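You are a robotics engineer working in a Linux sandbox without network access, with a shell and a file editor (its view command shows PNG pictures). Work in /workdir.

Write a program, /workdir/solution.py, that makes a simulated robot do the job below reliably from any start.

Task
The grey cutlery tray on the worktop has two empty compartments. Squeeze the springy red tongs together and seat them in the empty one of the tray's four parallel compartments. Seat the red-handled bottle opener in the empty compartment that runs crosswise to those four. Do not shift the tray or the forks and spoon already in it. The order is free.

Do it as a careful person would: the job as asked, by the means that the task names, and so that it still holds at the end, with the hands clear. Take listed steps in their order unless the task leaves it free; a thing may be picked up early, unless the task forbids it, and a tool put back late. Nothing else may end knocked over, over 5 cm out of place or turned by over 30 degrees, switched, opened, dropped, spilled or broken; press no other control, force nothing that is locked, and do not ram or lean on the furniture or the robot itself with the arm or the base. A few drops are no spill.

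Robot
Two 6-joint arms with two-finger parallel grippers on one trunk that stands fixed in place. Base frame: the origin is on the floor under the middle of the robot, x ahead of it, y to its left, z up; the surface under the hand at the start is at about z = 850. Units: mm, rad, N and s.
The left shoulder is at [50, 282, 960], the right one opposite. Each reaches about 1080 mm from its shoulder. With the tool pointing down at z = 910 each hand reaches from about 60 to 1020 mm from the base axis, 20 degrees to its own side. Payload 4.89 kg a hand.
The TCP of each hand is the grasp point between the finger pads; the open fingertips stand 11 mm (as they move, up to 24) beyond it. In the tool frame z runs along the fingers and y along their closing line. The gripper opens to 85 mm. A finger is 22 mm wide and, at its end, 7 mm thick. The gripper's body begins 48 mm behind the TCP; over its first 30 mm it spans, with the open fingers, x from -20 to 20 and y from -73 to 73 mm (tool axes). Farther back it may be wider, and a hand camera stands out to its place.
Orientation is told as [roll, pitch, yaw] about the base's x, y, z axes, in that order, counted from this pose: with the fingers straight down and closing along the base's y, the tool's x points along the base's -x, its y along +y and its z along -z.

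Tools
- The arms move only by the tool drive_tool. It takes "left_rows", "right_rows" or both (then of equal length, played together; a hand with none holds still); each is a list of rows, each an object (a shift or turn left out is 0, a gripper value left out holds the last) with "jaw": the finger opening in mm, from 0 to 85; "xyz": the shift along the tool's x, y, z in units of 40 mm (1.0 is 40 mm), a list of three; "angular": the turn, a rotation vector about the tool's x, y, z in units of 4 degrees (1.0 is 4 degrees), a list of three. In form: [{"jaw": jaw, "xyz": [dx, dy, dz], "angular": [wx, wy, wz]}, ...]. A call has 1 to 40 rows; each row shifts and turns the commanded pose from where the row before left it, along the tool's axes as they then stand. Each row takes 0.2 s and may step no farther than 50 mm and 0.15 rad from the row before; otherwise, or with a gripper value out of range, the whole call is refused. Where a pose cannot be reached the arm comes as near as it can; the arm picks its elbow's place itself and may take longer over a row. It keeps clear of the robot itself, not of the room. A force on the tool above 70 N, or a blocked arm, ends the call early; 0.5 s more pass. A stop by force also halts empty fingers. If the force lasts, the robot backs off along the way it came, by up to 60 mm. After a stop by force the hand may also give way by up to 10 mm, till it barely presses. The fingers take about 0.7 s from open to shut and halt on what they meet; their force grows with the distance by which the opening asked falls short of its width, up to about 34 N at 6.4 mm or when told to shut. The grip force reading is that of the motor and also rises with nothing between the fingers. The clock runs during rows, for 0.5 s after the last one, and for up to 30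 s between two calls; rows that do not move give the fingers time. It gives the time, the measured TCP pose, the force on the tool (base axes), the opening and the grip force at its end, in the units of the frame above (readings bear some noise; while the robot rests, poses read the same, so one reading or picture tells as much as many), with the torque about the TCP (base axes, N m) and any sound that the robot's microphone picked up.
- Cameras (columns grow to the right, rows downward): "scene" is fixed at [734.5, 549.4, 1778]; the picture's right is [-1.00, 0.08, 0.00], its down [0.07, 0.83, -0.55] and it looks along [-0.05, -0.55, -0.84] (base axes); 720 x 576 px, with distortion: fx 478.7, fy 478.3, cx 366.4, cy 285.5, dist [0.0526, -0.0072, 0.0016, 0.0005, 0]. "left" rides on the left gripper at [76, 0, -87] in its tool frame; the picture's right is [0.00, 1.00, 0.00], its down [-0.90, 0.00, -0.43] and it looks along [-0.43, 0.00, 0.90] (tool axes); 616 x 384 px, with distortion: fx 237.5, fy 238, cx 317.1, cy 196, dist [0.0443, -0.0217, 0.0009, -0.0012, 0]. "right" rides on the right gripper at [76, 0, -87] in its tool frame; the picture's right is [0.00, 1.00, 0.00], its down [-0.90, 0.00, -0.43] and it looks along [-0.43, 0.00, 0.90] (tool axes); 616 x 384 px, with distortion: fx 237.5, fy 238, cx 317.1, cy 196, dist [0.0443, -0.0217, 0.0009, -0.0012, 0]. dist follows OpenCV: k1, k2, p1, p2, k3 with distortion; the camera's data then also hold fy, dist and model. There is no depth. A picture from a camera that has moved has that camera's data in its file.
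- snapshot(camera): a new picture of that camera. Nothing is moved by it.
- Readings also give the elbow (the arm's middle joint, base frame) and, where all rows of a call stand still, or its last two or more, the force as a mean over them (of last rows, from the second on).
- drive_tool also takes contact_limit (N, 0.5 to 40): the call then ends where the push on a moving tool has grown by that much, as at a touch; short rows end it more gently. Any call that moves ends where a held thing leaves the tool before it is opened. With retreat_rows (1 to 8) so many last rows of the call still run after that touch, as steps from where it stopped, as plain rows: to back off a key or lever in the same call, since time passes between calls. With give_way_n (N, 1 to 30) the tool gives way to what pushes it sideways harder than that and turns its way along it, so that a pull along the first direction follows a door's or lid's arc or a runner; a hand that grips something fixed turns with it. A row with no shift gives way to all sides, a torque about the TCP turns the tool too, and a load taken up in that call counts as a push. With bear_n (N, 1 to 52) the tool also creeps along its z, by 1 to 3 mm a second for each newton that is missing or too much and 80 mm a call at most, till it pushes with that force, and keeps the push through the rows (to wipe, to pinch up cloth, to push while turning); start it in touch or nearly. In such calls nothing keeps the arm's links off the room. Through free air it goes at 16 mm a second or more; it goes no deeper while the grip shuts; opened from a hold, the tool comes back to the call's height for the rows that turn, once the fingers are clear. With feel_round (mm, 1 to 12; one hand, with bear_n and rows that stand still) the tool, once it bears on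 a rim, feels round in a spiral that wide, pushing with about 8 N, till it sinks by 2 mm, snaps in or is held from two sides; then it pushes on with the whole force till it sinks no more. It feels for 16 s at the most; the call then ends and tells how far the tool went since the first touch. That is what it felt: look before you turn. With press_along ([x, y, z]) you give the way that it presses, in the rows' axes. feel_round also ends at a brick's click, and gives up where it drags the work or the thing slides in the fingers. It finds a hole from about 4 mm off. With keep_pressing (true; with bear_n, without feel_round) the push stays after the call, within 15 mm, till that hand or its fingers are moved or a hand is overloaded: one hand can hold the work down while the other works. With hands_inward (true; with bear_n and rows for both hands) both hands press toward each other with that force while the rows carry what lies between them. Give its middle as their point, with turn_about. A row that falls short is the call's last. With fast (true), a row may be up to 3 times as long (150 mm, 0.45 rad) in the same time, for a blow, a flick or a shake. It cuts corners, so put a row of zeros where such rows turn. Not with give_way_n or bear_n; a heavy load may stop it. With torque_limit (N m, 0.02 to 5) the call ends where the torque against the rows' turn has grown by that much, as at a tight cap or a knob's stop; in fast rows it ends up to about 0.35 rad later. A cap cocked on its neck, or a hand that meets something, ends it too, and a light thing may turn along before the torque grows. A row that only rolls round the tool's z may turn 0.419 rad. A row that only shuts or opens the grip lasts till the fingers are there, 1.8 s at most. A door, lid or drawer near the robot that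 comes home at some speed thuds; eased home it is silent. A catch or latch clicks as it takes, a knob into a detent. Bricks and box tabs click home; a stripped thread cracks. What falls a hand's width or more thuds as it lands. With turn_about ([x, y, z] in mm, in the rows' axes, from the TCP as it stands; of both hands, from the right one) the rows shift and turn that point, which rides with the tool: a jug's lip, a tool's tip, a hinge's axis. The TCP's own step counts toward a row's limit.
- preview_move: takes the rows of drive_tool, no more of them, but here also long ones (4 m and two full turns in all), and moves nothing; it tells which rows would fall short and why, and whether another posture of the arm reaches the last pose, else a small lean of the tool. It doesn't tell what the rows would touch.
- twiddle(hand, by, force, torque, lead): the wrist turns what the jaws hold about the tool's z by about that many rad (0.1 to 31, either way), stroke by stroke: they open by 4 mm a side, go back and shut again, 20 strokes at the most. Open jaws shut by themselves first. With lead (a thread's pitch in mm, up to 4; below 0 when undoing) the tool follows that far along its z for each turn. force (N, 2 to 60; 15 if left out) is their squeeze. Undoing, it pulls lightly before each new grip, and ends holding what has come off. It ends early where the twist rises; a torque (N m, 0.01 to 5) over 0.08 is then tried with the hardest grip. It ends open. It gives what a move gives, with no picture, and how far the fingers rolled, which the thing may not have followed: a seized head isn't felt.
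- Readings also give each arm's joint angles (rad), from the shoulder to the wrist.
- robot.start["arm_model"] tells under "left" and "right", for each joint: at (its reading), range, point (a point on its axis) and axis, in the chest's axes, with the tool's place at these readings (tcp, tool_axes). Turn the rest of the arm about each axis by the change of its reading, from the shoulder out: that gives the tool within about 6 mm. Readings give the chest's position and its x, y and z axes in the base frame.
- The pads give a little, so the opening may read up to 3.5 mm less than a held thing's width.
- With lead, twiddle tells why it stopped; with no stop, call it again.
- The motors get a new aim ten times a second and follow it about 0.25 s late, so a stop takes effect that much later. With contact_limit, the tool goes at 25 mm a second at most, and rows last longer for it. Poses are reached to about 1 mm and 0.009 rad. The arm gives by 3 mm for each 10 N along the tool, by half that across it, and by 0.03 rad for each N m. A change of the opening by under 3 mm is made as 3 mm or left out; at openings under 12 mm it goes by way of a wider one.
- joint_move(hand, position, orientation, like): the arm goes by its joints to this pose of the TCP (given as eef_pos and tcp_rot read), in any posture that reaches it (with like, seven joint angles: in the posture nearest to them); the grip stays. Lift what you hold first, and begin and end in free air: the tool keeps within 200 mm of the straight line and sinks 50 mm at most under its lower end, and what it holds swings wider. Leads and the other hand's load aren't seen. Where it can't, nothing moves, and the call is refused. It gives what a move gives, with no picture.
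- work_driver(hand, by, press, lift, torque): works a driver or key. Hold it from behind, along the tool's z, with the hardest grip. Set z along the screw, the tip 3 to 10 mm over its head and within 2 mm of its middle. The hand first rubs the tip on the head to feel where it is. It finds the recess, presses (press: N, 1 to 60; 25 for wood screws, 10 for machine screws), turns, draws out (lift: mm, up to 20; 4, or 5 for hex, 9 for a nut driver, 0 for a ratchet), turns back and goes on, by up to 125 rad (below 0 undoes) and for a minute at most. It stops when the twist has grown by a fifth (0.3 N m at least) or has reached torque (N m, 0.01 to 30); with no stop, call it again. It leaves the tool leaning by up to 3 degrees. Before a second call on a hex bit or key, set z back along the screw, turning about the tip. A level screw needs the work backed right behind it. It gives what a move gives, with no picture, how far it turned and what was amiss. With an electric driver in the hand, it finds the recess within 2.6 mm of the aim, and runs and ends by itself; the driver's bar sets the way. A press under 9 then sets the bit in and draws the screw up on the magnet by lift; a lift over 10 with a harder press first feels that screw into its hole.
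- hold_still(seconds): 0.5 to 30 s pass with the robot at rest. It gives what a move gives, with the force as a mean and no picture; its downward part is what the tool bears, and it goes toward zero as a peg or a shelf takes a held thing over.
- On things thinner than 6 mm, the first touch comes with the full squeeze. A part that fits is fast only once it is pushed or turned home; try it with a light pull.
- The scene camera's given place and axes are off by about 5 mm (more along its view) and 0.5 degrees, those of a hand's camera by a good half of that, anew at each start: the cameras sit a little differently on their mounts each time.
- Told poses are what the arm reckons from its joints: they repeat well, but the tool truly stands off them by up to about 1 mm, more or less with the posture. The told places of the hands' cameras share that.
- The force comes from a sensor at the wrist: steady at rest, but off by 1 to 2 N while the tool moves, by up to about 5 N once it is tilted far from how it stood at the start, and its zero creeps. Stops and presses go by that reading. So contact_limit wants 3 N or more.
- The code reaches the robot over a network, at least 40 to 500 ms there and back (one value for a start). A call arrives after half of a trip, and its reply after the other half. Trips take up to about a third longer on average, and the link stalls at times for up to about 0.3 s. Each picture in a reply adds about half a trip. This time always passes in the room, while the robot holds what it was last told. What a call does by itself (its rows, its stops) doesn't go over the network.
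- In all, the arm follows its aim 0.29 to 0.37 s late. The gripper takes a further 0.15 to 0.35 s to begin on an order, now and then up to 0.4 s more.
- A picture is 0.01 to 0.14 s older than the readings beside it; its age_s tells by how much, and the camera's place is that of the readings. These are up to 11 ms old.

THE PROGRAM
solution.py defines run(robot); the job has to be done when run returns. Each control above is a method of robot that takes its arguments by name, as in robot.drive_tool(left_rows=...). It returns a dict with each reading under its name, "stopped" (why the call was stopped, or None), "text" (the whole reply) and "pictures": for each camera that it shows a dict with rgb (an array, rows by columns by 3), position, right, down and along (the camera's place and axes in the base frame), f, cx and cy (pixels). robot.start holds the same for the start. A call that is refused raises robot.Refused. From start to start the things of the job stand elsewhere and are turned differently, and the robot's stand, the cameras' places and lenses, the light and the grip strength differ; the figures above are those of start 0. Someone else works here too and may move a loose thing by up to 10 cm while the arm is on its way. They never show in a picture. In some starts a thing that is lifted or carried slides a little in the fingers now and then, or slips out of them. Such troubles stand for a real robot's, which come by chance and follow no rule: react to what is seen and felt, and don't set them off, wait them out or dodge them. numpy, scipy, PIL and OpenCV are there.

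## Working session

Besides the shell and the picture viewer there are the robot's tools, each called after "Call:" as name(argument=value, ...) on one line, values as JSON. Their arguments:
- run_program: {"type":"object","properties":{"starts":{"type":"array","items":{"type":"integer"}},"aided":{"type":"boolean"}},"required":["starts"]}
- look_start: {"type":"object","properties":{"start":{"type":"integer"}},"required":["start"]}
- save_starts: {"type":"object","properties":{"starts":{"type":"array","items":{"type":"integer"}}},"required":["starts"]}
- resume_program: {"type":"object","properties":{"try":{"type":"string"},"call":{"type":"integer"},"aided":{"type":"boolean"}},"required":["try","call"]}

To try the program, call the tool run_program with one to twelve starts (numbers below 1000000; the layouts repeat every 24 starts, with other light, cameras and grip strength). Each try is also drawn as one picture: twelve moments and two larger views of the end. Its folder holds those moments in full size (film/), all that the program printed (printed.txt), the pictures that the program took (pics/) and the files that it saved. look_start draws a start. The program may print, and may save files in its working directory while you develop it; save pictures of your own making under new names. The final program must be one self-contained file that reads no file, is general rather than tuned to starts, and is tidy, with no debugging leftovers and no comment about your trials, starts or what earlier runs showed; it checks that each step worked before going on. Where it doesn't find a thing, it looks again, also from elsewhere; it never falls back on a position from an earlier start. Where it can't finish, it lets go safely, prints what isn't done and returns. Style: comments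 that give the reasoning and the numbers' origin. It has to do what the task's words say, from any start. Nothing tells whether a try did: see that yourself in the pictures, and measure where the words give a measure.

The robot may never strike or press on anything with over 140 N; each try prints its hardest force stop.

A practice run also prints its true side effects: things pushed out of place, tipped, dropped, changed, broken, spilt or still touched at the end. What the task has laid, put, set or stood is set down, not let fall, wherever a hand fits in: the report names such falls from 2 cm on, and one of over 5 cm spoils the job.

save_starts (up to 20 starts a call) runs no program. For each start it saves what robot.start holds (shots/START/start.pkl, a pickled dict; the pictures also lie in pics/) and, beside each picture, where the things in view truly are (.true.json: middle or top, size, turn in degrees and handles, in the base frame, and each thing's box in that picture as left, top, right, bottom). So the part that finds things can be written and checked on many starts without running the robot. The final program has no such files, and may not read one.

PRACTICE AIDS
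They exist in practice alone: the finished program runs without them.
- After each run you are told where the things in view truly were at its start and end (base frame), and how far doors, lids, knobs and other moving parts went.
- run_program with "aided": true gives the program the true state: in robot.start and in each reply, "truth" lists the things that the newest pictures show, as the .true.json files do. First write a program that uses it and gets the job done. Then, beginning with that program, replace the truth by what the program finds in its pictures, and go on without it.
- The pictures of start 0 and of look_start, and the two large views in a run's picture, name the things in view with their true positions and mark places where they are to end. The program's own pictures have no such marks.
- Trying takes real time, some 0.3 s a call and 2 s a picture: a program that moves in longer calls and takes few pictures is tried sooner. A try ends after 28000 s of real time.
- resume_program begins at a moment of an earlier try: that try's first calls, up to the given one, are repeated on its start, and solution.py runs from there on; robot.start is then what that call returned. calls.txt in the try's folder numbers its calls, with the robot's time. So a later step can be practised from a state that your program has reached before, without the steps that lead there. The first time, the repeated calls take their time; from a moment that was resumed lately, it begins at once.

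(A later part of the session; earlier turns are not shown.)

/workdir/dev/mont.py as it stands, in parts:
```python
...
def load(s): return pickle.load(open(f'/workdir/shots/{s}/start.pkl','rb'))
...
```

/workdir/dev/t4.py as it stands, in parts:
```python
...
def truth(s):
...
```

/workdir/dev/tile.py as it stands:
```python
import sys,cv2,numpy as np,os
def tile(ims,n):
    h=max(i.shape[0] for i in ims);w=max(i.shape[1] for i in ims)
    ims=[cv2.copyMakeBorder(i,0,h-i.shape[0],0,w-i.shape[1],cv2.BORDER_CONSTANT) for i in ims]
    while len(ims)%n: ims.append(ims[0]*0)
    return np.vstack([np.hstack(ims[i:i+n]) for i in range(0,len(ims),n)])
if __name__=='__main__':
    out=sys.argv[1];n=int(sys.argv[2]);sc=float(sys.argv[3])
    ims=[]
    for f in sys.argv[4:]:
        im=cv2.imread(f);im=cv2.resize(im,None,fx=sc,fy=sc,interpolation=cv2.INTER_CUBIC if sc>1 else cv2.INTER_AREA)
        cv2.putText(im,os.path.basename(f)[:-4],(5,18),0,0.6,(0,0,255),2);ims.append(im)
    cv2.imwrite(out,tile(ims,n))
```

```bash
cd /workdir/dev; cat > p1_head.py <<'E'
"""Seat the tongs and the bottle opener in the cutlery tray.

Units are mm, rad and N; places are in the base frame unless said otherwise.
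"""
from dataclasses import dataclass, replace

import cv2
import numpy as np
from scipy.ndimage import gaussian_filter1d, map_coordinates, uniform_filter1d
from scipy.optimize import least_squares
from scipy.spatial.transform import Rotation

TABLE = 850.0                      # worktop height, from the robot's description
UP = np.array([0.0, 0.0, 1.0])

# The tray's measures, in its own frame: origin in the middle, y along the four
# parallel compartments and toward the crosswise one.
TRAY_HALF = (138.6, 173.7)         # outline of the rim
RIM, DIVIDER_TOP, FLOOR = TABLE + 50, TABLE + 46.2, TABLE + 4
LANE_PITCH = 68.0                  # dividers stand at x = -68, 0 and 68
CROSS_DIVIDER = 105.0
LANE_ENDS = (-170.0, 104.0)        # inner length of a parallel compartment: 274
CROSS_MIDDLE, CROSS_HALF_LENGTH = 138.0, 135.0


class Trouble(Exception):
    """A step did not work; the message says what was seen or felt."""


def heading(angle):
    """Level unit vector at this angle from the base's x."""
    return np.array([np.cos(angle), np.sin(angle), 0.0])


def wrap(angle):
    return (angle + np.pi) % (2 * np.pi) - np.pi


def turn(axis, angle):
    return Rotation.from_euler(axis, angle).as_matrix()


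def box(xs, ys, zs):
    return np.array([(x, y, z) for x in xs for y in ys for z in zs], float)


@dataclass(frozen=True)
class Pose:
    """A frame: its origin and its axes (as columns). Spread is the tongs' opening."""
    at: np.ndarray
    axes: np.ndarray
    spread: float = 0.0

    def outer(self, points):
        return np.asarray(points, float) @ self.axes.T + self.at

    def inner(self, points):
        return (np.asarray(points, float) - self.at) @ self.axes

    def carry(self, pose):
        """A pose given in this frame, told in the base frame."""
        return Pose(self.outer(pose.at), self.axes @ pose.axes, pose.spread)

    def relate(self, pose):
        """A pose given in the base frame, told in this frame."""
        return Pose(self.inner(pose.at), self.axes.T @ pose.axes, pose.spread)

    def moved(self, shift=(0, 0, 0), spin=(0, 0, 0), spread=0.0):
        """Shifted and turned along its own axes."""
        return Pose(self.outer(shift), self.axes @ Rotation.from_rotvec(spin).as_matrix(),
                    self.spread + spread)

    def raised(self, by):
        return replace(self, at=self.at + by * UP)

    @property
    def yaw(self):
        return np.arctan2(self.axes[1, 0], self.axes[0, 0])


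def level(x, y, z, yaw, spread=0.0):
    return Pose(np.array([x, y, z], float), turn("z", yaw), spread)


E
cat > p2_view.py <<'E'
# ---------------------------------------------------------------- pictures

def fingertip_reach(opening):
    """How far the fingertips stand beyond the TCP: 11 open, 24 shut, on a 57 mm link."""
    return np.sqrt(57.0 ** 2 - (opening / 2 - 5) ** 2) - 32.5


def gripper_solids(opening):
    """Convex lumps, in the tool frame, that cover the gripper as its camera sees it."""
    inner, tip = opening / 2, fingertip_reach(opening)
    solids = [box((-38, 38), (-38, 38), (-80, -69))]
    for side in (-1, 1):
        pad = box((-11, 11), (inner, inner + 12), (tip - 38, tip))
        knuckle = box((-14, 14), (inner, inner + 32), (tip - 56, tip - 35))
        link = np.vstack([box((-20, 20), (inner + 1, inner + 14), (tip - 50, tip - 39)),
                          box((-20, 20), (7, 20), (-80,))])
        crank = np.vstack([box((-14, 14), (inner + 14, inner + 32), (tip - 50,)),
                           box((-14, 14), (30, 73), (-85,))])
        solids += [solid * (1, side, 1) for solid in (pad, knuckle, link, crank)]
    return solids


class View:
    """One picture with its camera. Mount is that camera's (shared) correction."""

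    def __init__(self, picture, mount=None, tool=None, opening=0.0):
        self.origin = np.array(picture["position"], float)
        self.axes = np.array([picture[k] for k in ("right", "down", "along")], float)
        self.focal = np.array([picture["f"], picture.get("fy", picture["f"])])
        self.centre = np.array([picture["cx"], picture["cy"]])
        self.dist = np.array(picture.get("dist", np.zeros(5)), float)
        self.mount = np.zeros(6) if mount is None else mount
        rgb = cv2.GaussianBlur(picture["rgb"].astype(np.float32), (0, 0), 0.6)
        self.luma = rgb.mean(axis=2)
        self.clear = np.ones(self.luma.shape, np.float32)
        if tool is not None:
            self._mask_gripper(tool, opening)
        self._measure_red(rgb)

    def _mask_gripper(self, tool, opening):
        for solid in gripper_solids(opening):
            local = (tool.outer(solid) - self.origin) @ self.axes.T
            pixels = local[:, :2] / np.maximum(local[:, 2:], 5) * self.focal + self.centre
            cv2.fillConvexPoly(self.clear, cv2.convexHull(pixels.astype(np.int32)), 0)
        # 7 px more cover the mount's 3 mm of play at the fingers' distance.
        self.clear = cv2.erode(self.clear, np.ones((15, 15), np.uint8))

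    def _measure_red(self, rgb):
        # Worktop and tray are near grey, so the pale pixels tell the colour cast.
        top, bottom = rgb.max(axis=2), rgb.min(axis=2)
        pale = (bottom > 0.65 * top) & (bottom > 60) & (top < 250)
        if pale.sum() > 500:
            rgb = rgb / np.median(rgb[pale] / self.luma[pale][:, None], axis=0)
        r, g, b = np.moveaxis(rgb, 2, 0)
        # Wood, teapot and labels are brown or orange (green well over blue). The
        # measure is linear, so that blur leaves its edges where they are.
        self.redness = np.maximum(r - g - 1.5 * np.maximum(g - b, 0), 0).astype(np.float32)
        self.red = np.clip((self.redness / (r + 20) - 0.15) / 0.2, 0, 1).astype(np.float32)

    def eye(self, mount=None):
        mount = self.mount if mount is None else mount
        return self.origin + mount[:3] @ self.axes

    def project(self, points, mount=None):
        mount = self.mount if mount is None else mount
        axes = Rotation.from_rotvec(mount[3:]).as_matrix() @ self.axes
        local = (np.asarray(points, float) - self.eye(mount)) @ axes.T
        depth = np.maximum(local[..., 2], 1e-3)
        x, y = np.clip(local[..., 0] / depth, -9, 9), np.clip(local[..., 1] / depth, -9, 9)
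        k1, k2, p1, p2 = self.dist[:4]
        r2 = np.minimum(x * x + y * y, 2.6)    # the lens model holds to the corners only
        gain = 1 + k1 * r2 + k2 * r2 * r2
        bent = np.stack([x * gain + 2 * p1 * x * y + p2 * (r2 + 2 * x * x),
                         y * gain + p1 * (r2 + 2 * y * y) + 2 * p2 * x * y], axis=-1)
        return bent * self.focal + self.centre

    @staticmethod
    def sample(image, pixels):
        """Values at these pixels; 0 outside the picture."""
        return map_coordinates(image, [pixels[..., 1], pixels[..., 0]], order=1)

    def sees(self, pixels):
        return self.sample(self.clear, pixels) > 0.99

    def from_above(self, image, frame, xs, ys):
        """The image laid on the frame's x-y plane, indexed [x, y]."""
        grid = np.stack(np.meshgrid(xs, ys, [0.0], indexing="ij"), axis=-1)[:, :, 0]
        return cv2.remap(image, self.project(frame.outer(grid)).astype(np.float32), None,
                         cv2.INTER_LINEAR)


def profiles(view, image, pixels, normals, span):
    """The image across a line, every half pixel, averaged 1 px to both sides along it."""
    steps = np.arange(-span, span + 0.25, 0.5)
    across = pixels[:, None] + steps[:, None] * normals[:, None]
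    along = (normals[:, ::-1] * (1, -1))[:, None]
    values = np.mean([view.sample(image, across + k * along) for k in (-1, 0, 1)], axis=0)
    return steps, values, view.sees(across)


def best_peaks(steps, response, seen, span):
    """Offset and height of each row's peak, the nearer ones being preferred."""
    inner = response[:, 1:-1]
    usable = (inner >= response[:, :-2]) & (inner > response[:, 2:]) & (np.abs(steps[1:-1]) <= span)
    usable &= uniform_filter1d(seen.astype(float), 7, axis=1)[:, 1:-1] > 0.99
    k = (inner * usable / (1 + (steps[1:-1] / span) ** 2)).argmax(axis=1)
    rows = np.arange(len(k))
    before, peak, after = (response[rows, k + i] for i in range(3))
    between = 0.25 * (after - before) / np.maximum(2 * peak - before - after, 1e-6)
    return steps[k + 1] + np.clip(between, -0.25, 0.25), peak * usable[rows, k]


E
cat > p3_tray.py <<'E'
# ---------------------------------------------------------------- the tray

def tray_lines():
    """(from, to, is_rim): the dividers' bright tops, and the rim's outline clockwise."""
    (w, h), top = TRAY_HALF, DIVIDER_TOP
    lines = [((k * LANE_PITCH, -160, top), (k * LANE_PITCH, 95, top), False) for k in (-1, 0, 1)]
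    lines.append(((-125, CROSS_DIVIDER, top), (125, CROSS_DIVIDER, top), False))
    for s in (-1, 1):                          # stopping short of the round corners
        lines.append(((s * w, s * 158, RIM), (s * w, -s * 158, RIM), True))
        lines.append(((-s * 123, s * h, RIM), (s * 123, s * h, RIM), True))
    return [(np.array(a), np.array(b), is_rim) for a, b, is_rim in lines]


def search_tray(views):
    """Rough tray poses, best first: its lines are slid over the views laid flat."""
    cell, middle = 3.0, np.array([650.0, 0.0, RIM - 2])
    span = np.arange(-540, 541, cell)          # all that both arms reach
    size = len(span)
    flat = []
    for view in views:
        light = np.log(view.luma + 10)
        ridge = cv2.morphologyEx(light, cv2.MORPH_TOPHAT, np.ones((5, 5), np.uint8))
        flat.append([view.from_above(cv2.blur(image, (2, 2), anchor=(0, 0)), level(*middle, 0), span, span)
                     for image in (light, ridge, view.clear)])
    found = []
    for degrees in range(0, 180, 2):
        spin = cv2.getRotationMatrix2D(((size - 1) / 2,) * 2, -degrees, 1.0)
        step, line = np.zeros((2, 2, size, size), np.float32), np.zeros((2, size, size), np.float32)
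        for images in flat:
            light, ridge, clear = (cv2.warpAffine(i, spin, (size, size)) for i in images)
            clear = cv2.erode(clear, np.ones((5, 5), np.uint8)) > 0.99
            for axis in (0, 1):
                rise = (np.roll(light, -1, axis) - np.roll(light, 1, axis)) * clear
                thin = (ridge - np.maximum(np.roll(ridge, 2, axis), np.roll(ridge, -2, axis))) * clear
                # Capped, so that one hard edge can't stand in for all the lines.
                step[axis, 0] = np.maximum(step[axis, 0], np.clip(-rise / 0.25, 0, 1))
                step[axis, 1] = np.maximum(step[axis, 1], np.clip(rise / 0.25, 0, 1))
                line[axis] = np.maximum(line[axis], np.clip(thin / 0.08, 0, 1))
        for flip in (1, -1):
            score = 0
            for a, b, is_rim in tray_lines():
                axis = int(a[1] == b[1])
                centre = flip * (a + b)[:2] / 2
                image = step[axis, int(centre[axis] > 0)] if is_rim else line[axis]
                mean = uniform_filter1d(image, int(np.linalg.norm(b - a) / cell), axis=1 - axis)
                score = score + np.roll(mean, tuple(-np.round(centre / cell).astype(int)), (0, 1))
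            i, j = np.unravel_index(score.argmax(), score.shape)
            yaw = np.radians(degrees)
            x, y, _ = level(*middle, yaw).outer([span[i], span[j], 0])
            found.append((score[i, j], level(x, y, 0, yaw + (flip < 0) * np.pi)))
    return [pose for _, pose in sorted(found, key=lambda item: -item[0])]


def match_tray(view, tray, span):
    """Points of the tray's lines, the pixels where they show, the lines' normals,
    and how many points were looked for."""
    matches, sought = [], 0
    for a, b, is_rim in tray_lines():
        outward = np.cross(UP, b - a)
        if is_rim and (tray.inner(view.eye()) - a) @ outward > 0:
            continue                           # from outside, the wall shows below the rim
        points = np.linspace(a, b, 32)
        pixels = view.project(tray.outer(points))
        normals = np.gradient(pixels, axis=0)[:, ::-1] * (1, -1)
        normals /= np.linalg.norm(normals, axis=1, keepdims=True) + 1e-9
        aside = view.project(tray.outer(points + outward / 100)) - pixels
        normals *= np.sign((normals * aside).sum(axis=1, keepdims=True))
        steps, light, seen = profiles(view, view.luma, pixels, normals, span + 4)
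        if is_rim:
            response = 2 * gaussian_filter1d(light, 1.5, axis=1, order=1)
        else:
            # A 2.5 mm top looks wider from near by; the filter's width goes with it.
            width = np.clip(1.2 * view.focal[0] / (view.eye()[2] - a[2]), 1.0, 3.0) * 2
            response = -width ** 2 * gaussian_filter1d(light, width, axis=1, order=2)
        offset, height = best_peaks(steps, response, seen, span)
        visible = view.sees(pixels)
        good = visible & (height > (0.03 if is_rim else 0.012) * light.mean(axis=1))
        sought += visible.sum()
        matches.append(np.hstack([points, pixels + offset[:, None] * normals, normals])[good])
    matches = np.vstack(matches)
    return matches[:, :3], matches[:, 3:5], matches[:, 5:], sought


def fit_tray(views, tray, calibrate=False):
    """The tray's pose from its lines, and the share of them that fit within 1 px.

    With calibrate, the views are of one camera, and its mount is corrected too:
    seen from several sides, the tray agrees with itself only for the true mount.
    """
    mount = views[0].mount.copy() if calibrate else None
    play = np.repeat([2.0, 0.004], 3)          # how far off a hand camera is said to be
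    for span in (9, 5, 3, 2):
        matches = [match_tray(view, tray, span) for view in views]
        if sum(len(points) for points, *_ in matches) < 30:
            return tray, 0.0

        def misses(x):
            pose = tray.moved((x[0], x[1], 0), (0, 0, x[2] / 200))
            trial = x[3:] * play if calibrate else None
            return np.concatenate([((view.project(pose.outer(points), trial) - pixels) * normals).sum(axis=1)
                                   for view, (points, pixels, normals, _) in zip(views, matches)])

        # Neighbouring points err alike, so all count as fewer than they are.
        first = np.r_[0, 0, 0, mount / play] if calibrate else np.zeros(3)
        x = least_squares(lambda x: np.r_[misses(x), x[:3] / 30, x[3:] * 0.7], first,
                          loss="soft_l1", f_scale=0.5).x
        share = (np.abs(misses(x)) < 1).sum() / max(sum(m[3] for m in matches), 100)
        tray = tray.moved((x[0], x[1], 0), (0, 0, x[2] / 200))
        if calibrate:
            mount = views[0].mount[:] = x[3:] * play
    return tray, share


def find_tray(views):
    """The best fitting of the likeliest rough poses, or None."""
    fits = [fit_tray(views, pose) for pose in search_tray(views)[:5]]
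    tray, share = max(fits, key=lambda fit: fit[1])
    return tray, share


def lane_middle(index):
    return (index - 1.5) * LANE_PITCH


def lane_clutter(views, tray):
    """Contrast along each parallel compartment's floor; steel glints, bare plastic doesn't."""
    clutter = np.full(4, np.nan)
    for index in range(4):
        floor = tray.moved((lane_middle(index), np.mean(LANE_ENDS), FLOOR + 8))
        xs, ys = np.arange(-16.0, 17), np.arange(-100.0, 101)
        for view in views:
            light = np.log(view.from_above(view.luma, floor, xs, ys) + 10)
            seen = view.from_above(view.clear, floor, xs, ys).min(axis=0) > 0.99
            eye = floor.inner(view.eye())
            # The 34 mm of wall must leave the floor's middle in sight.
            if seen.mean() > 0.6 and abs(eye[0]) * 34 / eye[2] < 25:
                along = np.abs(light - np.median(light[:, seen], axis=1, keepdims=True))
                detail = np.abs(along - cv2.blur(along, (15, 1)))[:, seen]
                clutter[index] = np.fmax(clutter[index], np.percentile(detail, 95))
    return clutter


E
cat p1_head.py p2_view.py p3_tray.py > lib.py
cat > common.py <<'E'
import pickle,json,numpy as np,cv2,time
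from scipy.spatial.transform import Rotation
from t4 import truth
from tile import tile
np.set_printoptions(precision=2,suppress=True,linewidth=200)
R0=np.diag([-1.,1,-1])
def start_views(L,s):
    d=pickle.load(open(f'/workdir/shots/{s}/start.pkl','rb'));V={}
    for h in('left','right'):
        tool=L.Pose(np.array(d[h+'_eef_pos']),Rotation.from_euler('xyz',d[h+'_tcp_rot']).as_matrix()@R0)
        V[h]=L.View(d['pictures'][h],None,tool,d[h+'_grip_width']);V[h].rgb=d['pictures'][h]['rgb']
    V['scene']=L.View(d['pictures']['scene']);V['scene'].rgb=d['pictures']['scene']['rgb']
    return V
def tool_from_pic(L,p):
    A=np.array([p['right'],p['down'],p['along']]);M=np.array([[0,1,0],[-.9027,0,-.4304],[-.4304,0,.9027]])
    R=A.T@M;return L.Pose(np.array(p['position'])-R@[76,0,-87.3],R)
def picview(L,path,opening=85,mount=None):
    p=json.load(open(path[:-4]+'.json'));p['rgb']=cv2.imread(path)[:,:,::-1].copy()
    v=L.View(p,mount,tool_from_pic(L,p),opening);v.rgb=p['rgb'];v.tool=tool_from_pic(L,p);return v
STARTS=list(range(26))+[48,49]
E
cat > t5.py <<'E'
from common import *
import lib as L
for s in STARTS:
    V=start_views(L,s);T=truth(s%24)['tray'];t=time.time()
    vs=list(V.values())
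    tr,sh=L.find_tray(vs)
    print(s,tr.at[:2]-T[:2],'%.1f'%np.degrees(L.wrap(tr.yaw-T[2])),'%.2f'%sh,L.lane_clutter(vs,tr)*10,'%.1fs'%(time.time()-t))
E
python3 t5.py
```

```text
0 [-5.87 -6.83] 0.1 0.60 [0.8  0.79 1.22 0.08] 1.5s
1 [1.63 2.86] -0.4 0.47 [1.17 1.11 1.95 0.11] 1.7s
2 [ 0.19 -0.23] 0.6 0.35 [1.56 1.35  nan 0.13] 1.5s
3 [ 1.36 -0.3 ] -0.0 0.54 [1.66 1.49  nan  nan] 1.6s
4 [-10.38 -70.74] 179.8 0.62 [0.12 1.36 1.23 2.19] 1.4s
5 [-3.13 -0.36] 0.1 0.51 [1.52 1.25 1.64 0.14] 1.4s
6 [-1.17 -1.62] -0.2 0.83 [1.21 0.84 1.22 0.12] 1.6s
7 [0.5 0.3] -0.7 0.71 [1.63 1.08 1.16 0.15] 1.6s
8 [-1.29  4.64] 0.7 0.54 [0.88  nan  nan 0.07] 1.6s
9 [-2.55 -1.68] -0.3 0.65 [1.43 1.12 1.05 0.08] 1.4s
10 [-19.6   17.11] -0.3 0.48 [1.04  nan  nan 0.11] 1.6s
11 [-0.19  1.97] -0.5 0.72 [1.3  1.45 1.65 0.12] 1.6s
12 [-7.14 10.39] -0.7 0.40 [1.37 1.23 1.62 0.11] 1.7s
13 [-4.7  -2.53] 0.3 0.53 [1.71 1.68 2.23 2.92] 1.5s
14 [-0.44 15.18] -0.1 0.47 [1.17 1.34 1.52 0.09] 1.5s
15 [ 3.69 -0.87] 0.3 0.61 [ nan 0.93 1.48 0.09] 1.6s
16 [10.2   5.39] -0.1 0.67 [1.17  nan  nan  nan] 1.6s
17 [-9.15  4.33] 0.5 0.73 [1.32 1.02  nan 0.08] 1.7s
18 [ 1.1  14.19] 0.4 0.43 [1.34 0.77 0.54 0.13] 1.4s
19 [-8.53 -4.55] 1.1 0.53 [1.57 1.4   nan  nan] 1.6s
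20 [2.77 0.68] -0.1 0.39 [2.18 1.54 1.6  0.11] 1.9s
21 [-0.44  0.82] -0.0 0.61 [1.13 1.2  1.6   nan] 1.7s
22 [-0.39 -2.22] 0.3 0.59 [1.91 1.69 1.41 0.11] 1.8s
23 [70.26 -3.74] 179.8 0.52 [0.07 1.71 1.6  1.31] 1.9s
24 [-1.27 -2.96] 0.2 0.43 [0.83 0.8   nan  nan] 1.8s
25 [ 4.53 -1.24] -0.2 0.59 [1.42 1.34  nan 0.13] 1.7s
48 [ -3.76 -22.55] -0.7 0.46 [nan nan nan nan] 1.6s
49 [ 5.72 -5.1 ] -0.5 0.86 [0.85  nan 2.08 0.1 ] 1.6s
```

```bash
cd /workdir/dev; cat > p4_shapes.py <<'E'
# ---------------------------------------------------------------- the two red things

DIM = dict(s0=18.0, s1=161.5, y0=8.7, y1=27.0, h0=10.0, h1=10.0, t=1.9, s2=206.5, s3=261.0, y2=31.3, y3=37.3,
           h2=7.0, h3=15.0, t2=1.5, cap=8.0, capz=14.0,
           o0=-70.0, o1=-58.0, o2=-35.0, o3=19.0, r0=7.0, r1=11.3, r2=11.3, r3=8.5)


def rings(stations):
    """Points of a body of revolution about x, from (x, radius) pairs."""
    angles = np.linspace(0, 2 * np.pi, 12, endpoint=False)
    return np.array([(x, r * np.cos(a), r * np.sin(a)) for x, r in stations for a in angles])


def blade(stations, half_thickness):
    """Points of an upright strip, from (x, y, half height) triples."""
    return np.vstack([box((x,), (y - half_thickness, y + half_thickness), (-h, h)) for x, y, h in stations])


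class Tongs:
    """Frame: origin on the hinge at half height, x toward the tips, z along the hinge.
    Spread is how far each arm is turned from where the spring holds it."""
    name = "tongs"
    rest_height = 15.0
    anchors = ((90, 18), (90, -18), (40, 0))

    @staticmethod
    def parts(spread):
        d = DIM
        sleeve = blade([(d['s0'], d['y0'], d['h0']), (d['s1'], d['y1'], d['h1'])], d['t'])
        tip = blade([(d['s2'] + f * (d['s3'] - d['s2']), d['y2'] + f * (d['y3'] - d['y2']), h) for f, h in
                     [(0, d['h2']), (.35, d['h3'] * .95), (.55, d['h3']), (.8, d['h3'] * .8), (.95, d['h3'] * .45), (1, 2)]], d['t2'])
        cap = rings([(d['capz'] - 2.5, d['cap']), (d['capz'], d['cap'])])[:, ::-1]
        arm = [part @ turn("z", spread).T for part in (sleeve, tip)]
        return arm + [part * (1, -1, 1) for part in arm] + [cap]

    @staticmethod
    def template(spread):
        """Points that are red, and points beside them that are not."""
        red = np.r_[np.arange(22, 158, 7), np.arange(212, 256, 5)]
        on = np.c_[red, np.interp(red, (18, 161.5, 206.5, 261), (8.7, 27, 31.3, 37.3)), 0 * red]
        off = np.vstack([on + (0, 13, 0), on[red > 70] - (0, 13, 0),
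                         [(x, 29.5, 0) for x in range(172, 200, 4)] + [(x, 39, 0) for x in (270, 276)]])
        on, off = (p @ turn("z", spread).T for p in (on, off))
        return (np.vstack([on, on * (1, -1, 1)]), np.vstack([off, off * (1, -1, 1)]))


class Opener:
    """Frame: origin in its middle, x toward the steel loop, z across the loop's plane."""
    name = "bottle opener"
    rest_height = 11.5
    anchors = ((-25, 0), (-50, 0))

    @staticmethod
    def parts(spread):
        d = DIM
        return [rings([(d[f'o{i}'], d[f'r{i}']) for i in range(4)])]

    @staticmethod
    def template(spread):
        along = np.arange(-62, 16, 6)
        on = [(x, y, 0) for x in along for y in (-5.5, 0, 5.5)]
        off = [(x, y, 0) for x in along for y in (-18, 18)]
        off += [(x, y, 0) for x in (-84, -78, 27, 33) for y in (-8, -4, 0, 4, 8)]
        return np.array(on), np.array(off)


def search_shape(view, shape, height, spread=0.0):
    """The level pose at this height whose template best covers red, and that score."""
    cell, reach = 2.0, 300                     # every template is shorter than reach
    corner = np.array([200.0, -950.0]) - reach
    xs, ys = np.arange(0, 900 + 2 * reach, cell), np.arange(0, 1900 + 2 * reach, cell)
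    frame = level(*corner, height, 0)
    # Closing fills the white glints on the red; what isn't seen counts as half red.
    red = cv2.morphologyEx(view.red, cv2.MORPH_CLOSE, np.ones((3, 3), np.uint8)) * view.clear
    red, clear = (view.from_above(image, frame, xs, ys) for image in (red, view.clear))
    border = int(reach / cell)
    seeds = np.argwhere(red[border:-border, border:-border] > 0.5) + border
    if len(seeds) < 20:
        return None, 0.0
    seeds = seeds[::len(seeds) // 600 + 1]
    thick = cv2.dilate(red, np.ones((2, 2), np.uint8)) + 0.3 * (1 - clear)
    on, off = shape.template(spread)
    best = (0.0, None)
    for yaw in np.radians(np.arange(0, 360, 2)):
        for anchor in shape.anchors:
            def cover(image, points):
                steps = np.round((points - (*anchor, 0)) @ turn("z", yaw).T / cell).astype(int)
                return image[seeds[:, :1] + steps[:, 0], seeds[:, 1:] + steps[:, 1]].mean(axis=1)
            score = cover(thick, on) - 1.5 * cover(red, off)
            if score.max() > best[0]:
                place = level(*(corner + cell * seeds[score.argmax()]), height, yaw, spread)
                best = (score.max(), place.moved((-anchor[0], -anchor[1], 0)))
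    return best[1], best[0]


def match_outline(view, shape, pose, span):
    """Like match_tray, for the outline of the red parts. Points are told as a part's
    two corners and a share, so that they follow the tongs' spread."""
    parts = shape.parts(pose.spread)
    shown = [view.project(pose.outer(part)).astype(np.float32) for part in parts]
    hulls = [cv2.convexHull(pixels, returnPoints=False)[:, 0] for pixels in shown]
    rows, first = [], 0
    for index, (pixels, hull) in enumerate(zip(shown, hulls)):
        others = [shown[k][hulls[k]] for k in range(len(parts)) if k != index]
        for i, j in zip(hull, np.roll(hull, -1)):
            edge = pixels[j] - pixels[i]
            length = np.linalg.norm(edge)
            count = int(min(length, 600) / 3 + 0.7)
            for share in (np.arange(count) + 0.5) / max(count, 1):
                at = pixels[i] + share * edge
                if all(cv2.pointPolygonTest(o, (float(at[0]), float(at[1])), True) < -2 for o in others):
                    rows.append((first + i, first + j, share, *at, edge[1] / length, -edge[0] / length))
        first += len(pixels)
    rows = np.array(rows).reshape(-1, 7)
    rows = rows[view.sees(rows[:, 3:5])]
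    if not len(rows):
        return rows, 0
    steps, redness, seen = profiles(view, view.redness, rows[:, 3:5], rows[:, 5:], span + 3)
    offset, height = best_peaks(steps, -2 * gaussian_filter1d(redness, 1.2, axis=1, order=1), seen, span)
    rows[:, 3:5] += offset[:, None] * rows[:, 5:]
    return rows[height > max(0.25 * np.percentile(height, 75), 2.0)], len(rows)


def fit_shape(views, shape, pose, play, spans=(12, 7, 4, 2.5)):
    """Pose fitted to the red outline, and the share of the outline that fits.

    Play tells how far the first guess may be off along and about its x, y, z and
    in spread; where it is 0, that value is known.
    """
    play = np.array(play, float)
    guess, x = pose, np.zeros(8)               # the eighth is the blur's widening, in px

    def posed(x):
        return guess.moved(x[:3] * play[:3], x[3:6] * play[3:6], x[6] * play[6])

    for span in spans:
        matches = [match_outline(view, shape, posed(x), span) for view in views]
        if sum(len(rows) for rows, _ in matches) < 15:
            return pose, 0.0

        def misses(x):
            trial = posed(x)
            corners = trial.outer(np.vstack(shape.parts(trial.spread)))
            result = []
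            for view, (rows, _) in zip(views, matches):
                a, b = corners[rows[:, 0].astype(int)], corners[rows[:, 1].astype(int)]
                a, b = view.project(a), view.project(b)
                result.append(((a + rows[:, 2:3] * (b - a) - rows[:, 3:5]) * rows[:, 5:]).sum(axis=1) + 0.4 * x[7])
            return np.concatenate(result)

        x = least_squares(lambda x: np.r_[misses(x), x], x, loss="soft_l1", f_scale=0.7, max_nfev=25).x
    return posed(x), (np.abs(misses(x)) < 1.5).sum() / max(sum(n for _, n in matches), 30)


E
cat p1_head.py p2_view.py p3_tray.py p4_shapes.py > lib.py
cat >> common.py <<'E'
def true_pose(L,t):
    p=L.level(*t['centre'],np.radians(t['yaw']))
    return p.moved((-126.5,-16.5,0)) if t['name']=='tongs' else p
def draw(L,v,shape,pose,sc=2):
    im=cv2.resize(v.rgb[:,:,::-1],None,fx=sc,fy=sc,interpolation=cv2.INTER_CUBIC)
    cs,_=cv2.findContours(cv2.resize((v.clear<.5).astype(np.uint8),None,fx=sc,fy=sc),cv2.RETR_LIST,cv2.CHAIN_APPROX_SIMPLE);cv2.drawContours(im,cs,-1,(255,200,0),1)
    if pose is not None:
      for p in shape.parts(pose.spread):
        q=(v.project(pose.outer(p))+.5)*sc-.5;cv2.polylines(im,[cv2.convexHull((np.clip(q,-5e3,5e3)*16).astype(np.int32))],True,(0,255,0),1,cv2.LINE_AA,4)
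    return im
E
cat > t6.py <<'E'
from common import *
import lib as L
for s in STARTS:
    V=start_views(L,s);T=truth(s%24);o=str(s)
    for sh,h in((L.Tongs,'right'),(L.Opener,'left')):
        t=time.time();p,sc=L.search_shape(V[h],sh,850+sh.rest_height);tp=true_pose(L,T[sh.name])
        if p is None:o+=' none';continue
        p2,q=L.fit_shape([V[h]],sh,p,[10,10,0,0,0,.1,0],spans=(6,4,2.5))
        o+=f' | {sc:.2f} {tp.inner(p2.at)[:2]} {np.degrees(L.wrap(p2.yaw-tp.yaw)):.1f} q{q:.2f} {time.time()-t:.1f}s'
        p,sc=L.search_shape(V[h],L.Opener if h=='right' else L.Tongs,863);o+=f' other {sc:.2f}'
    print(o)
E
python3 t6.py
```

```text
0 | 0.96 [4.06 2.05] 0.1 q0.68 0.5s other 0.64 | 1.00 [-52.69   1.91] -179.6 q0.87 0.2s other 0.24
1 | 0.90 [10.84  2.95] -0.1 q0.78 0.5s other 0.76 | 1.00 [-54.25   4.93] 179.3 q0.72 0.3s other 0.47
2 | 0.40 [-30.43  12.59] -16.8 q0.23 0.4s other 0.67 | 1.00 [-1.93 -4.17] -2.2 q1.00 0.2s other 0.37
3 | 0.96 [14.08  2.34] 0.4 q0.74 0.4s other 0.85 | 1.00 [-51.14   1.36] -179.7 q0.61 0.2s other 0.39
4 | 0.98 [13.64 -0.29] 0.8 q0.80 0.4s other 0.60 | 1.00 [-46.22  -0.1 ] 178.4 q0.88 0.3s other 0.32
5 | 0.94 [11.36  5.69] -0.0 q0.71 0.4s other 0.62 | 1.00 [-54.53  -3.92] -179.7 q0.96 0.3s other 0.35
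6 | 1.00 [5.32 0.58] 0.9 q0.69 0.4s other 0.67 | 1.00 [-3.54 -0.93] -1.6 q0.86 0.3s other 0.49
7 | 1.00 [-2.09  5.83] -0.8 q0.79 0.5s other 0.61 | 1.00 [-53.89   0.71] 176.8 q0.74 0.3s other 0.34
8 | 0.99 [10.59  0.27] -0.4 q0.77 0.4s other 0.56 | 1.00 [-0.35  1.62] 0.5 q0.97 0.3s other 0.33
9 | 0.98 [8.91 4.71] -0.6 q0.74 0.5s other 0.58 | 1.00 [-50.06   0.7 ] -180.0 q0.93 0.3s other 0.34
10 | 1.00 [-0.8   5.97] -0.7 q0.70 0.5s other 0.74 | 1.00 [-3.55 -0.88] 0.4 q0.93 0.3s other 0.26
11 | 0.99 [8.67 0.55] 0.4 q0.71 0.4s other 0.67 | 1.00 [-52.82   1.16] 176.5 q0.74 0.4s other 0.30
12 | 0.97 [ 9.8  -3.78] 0.5 q0.71 0.4s other 0.56 | 1.00 [-56.74   2.36] 178.0 q0.92 0.2s other 0.32
13 | 0.93 [12.1  2.2] 0.7 q0.78 0.5s other 0.57 | 1.00 [4.8 1.7] -2.1 q1.00 0.2s other 0.51
14 | 0.99 [-1.87 -3.42] -0.0 q0.78 0.4s other 0.60 | 1.00 [-48.47  -0.4 ] -179.1 q0.91 0.3s other 0.47
15 | 0.98 [3.61 1.79] 0.9 q0.82 0.5s other 0.66 | 1.00 [-4.11  0.85] 1.1 q1.00 0.3s other 0.59
16 | 0.58 [10.53  2.97] 0.2 q0.84 0.5s other 0.92 | 1.00 [2.25 5.41] 1.0 q1.00 0.3s other 0.49
17 | 0.98 [12.28 -3.26] -0.6 q0.75 0.4s other 0.58 | 1.00 [-50.96   3.75] 179.5 q0.83 0.3s other 0.34
18 | 0.65 [18.13 -1.08] 0.4 q0.52 0.4s other 0.67 | 1.00 [-0.86  2.32] -1.6 q1.00 0.3s other 0.36
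19 | 0.97 [-1.55  3.94] -0.7 q0.77 0.5s other 0.79 | 1.00 [-52.75  -2.31] -179.8 q0.64 0.3s other 0.40
20 | 0.97 [ 2.   -0.12] -0.3 q0.67 0.4s other 0.64 | 1.00 [-51.12   0.95] 178.8 q0.74 0.3s other 0.24
21 | 0.97 [15.76  4.63] -1.0 q0.60 0.4s other 0.59 | 0.66 [-7.05 -4.34] 1.0 q0.00 0.2s other 0.40
22 | 1.00 [10.95  3.45] 0.2 q0.79 0.4s other 0.71 | 0.98 [4.2  3.63] -0.6 q0.89 0.3s other 0.59
23 | 0.98 [9.81 1.82] -0.5 q0.63 0.4s other 0.57 | 1.00 [3.07 1.26] -1.6 q0.96 0.3s other 0.36
24 | 0.97 [6.39 1.13] 0.3 q0.73 0.5s other 0.63 | 1.00 [-48.     1.96] 178.9 q0.77 0.2s other 0.23
25 | 0.91 [14.    4.05] -0.3 q0.75 0.4s other 0.57 | 1.00 [-52.49   2.4 ] 179.2 q0.67 0.3s other 0.40
48 | 0.97 [14.91  7.72] 0.1 q0.66 0.4s other 0.61 | 1.00 [-49.75   0.9 ] 179.6 q0.79 0.3s other 0.28
49 | 0.81 [16.56 -0.94] -0.4 q0.80 0.5s other 0.50 | 1.00 [-52.02   6.29] 179.3 q0.90 0.3s other 0.47
```

```bash
cd /workdir; ls; ls dev; wc -l dev/p*.py
```

```text
dev
pics
runs
shots
solution.py
start0
base.py
cam.py
common.py
corr3.npy
lib.py
list.py
m0.png
m1.png
m2.png
mont.py
p1_head.py
p2_view.py
p3_tray.py
p4_shapes.py
t1.py
t2.py
t3.py
t4.py
t5.py
t6.py
tile.py
   84 dev/p1_head.py
  112 dev/p2_view.py
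  142 dev/p3_tray.py
  154 dev/p4_shapes.py
  492 total
```

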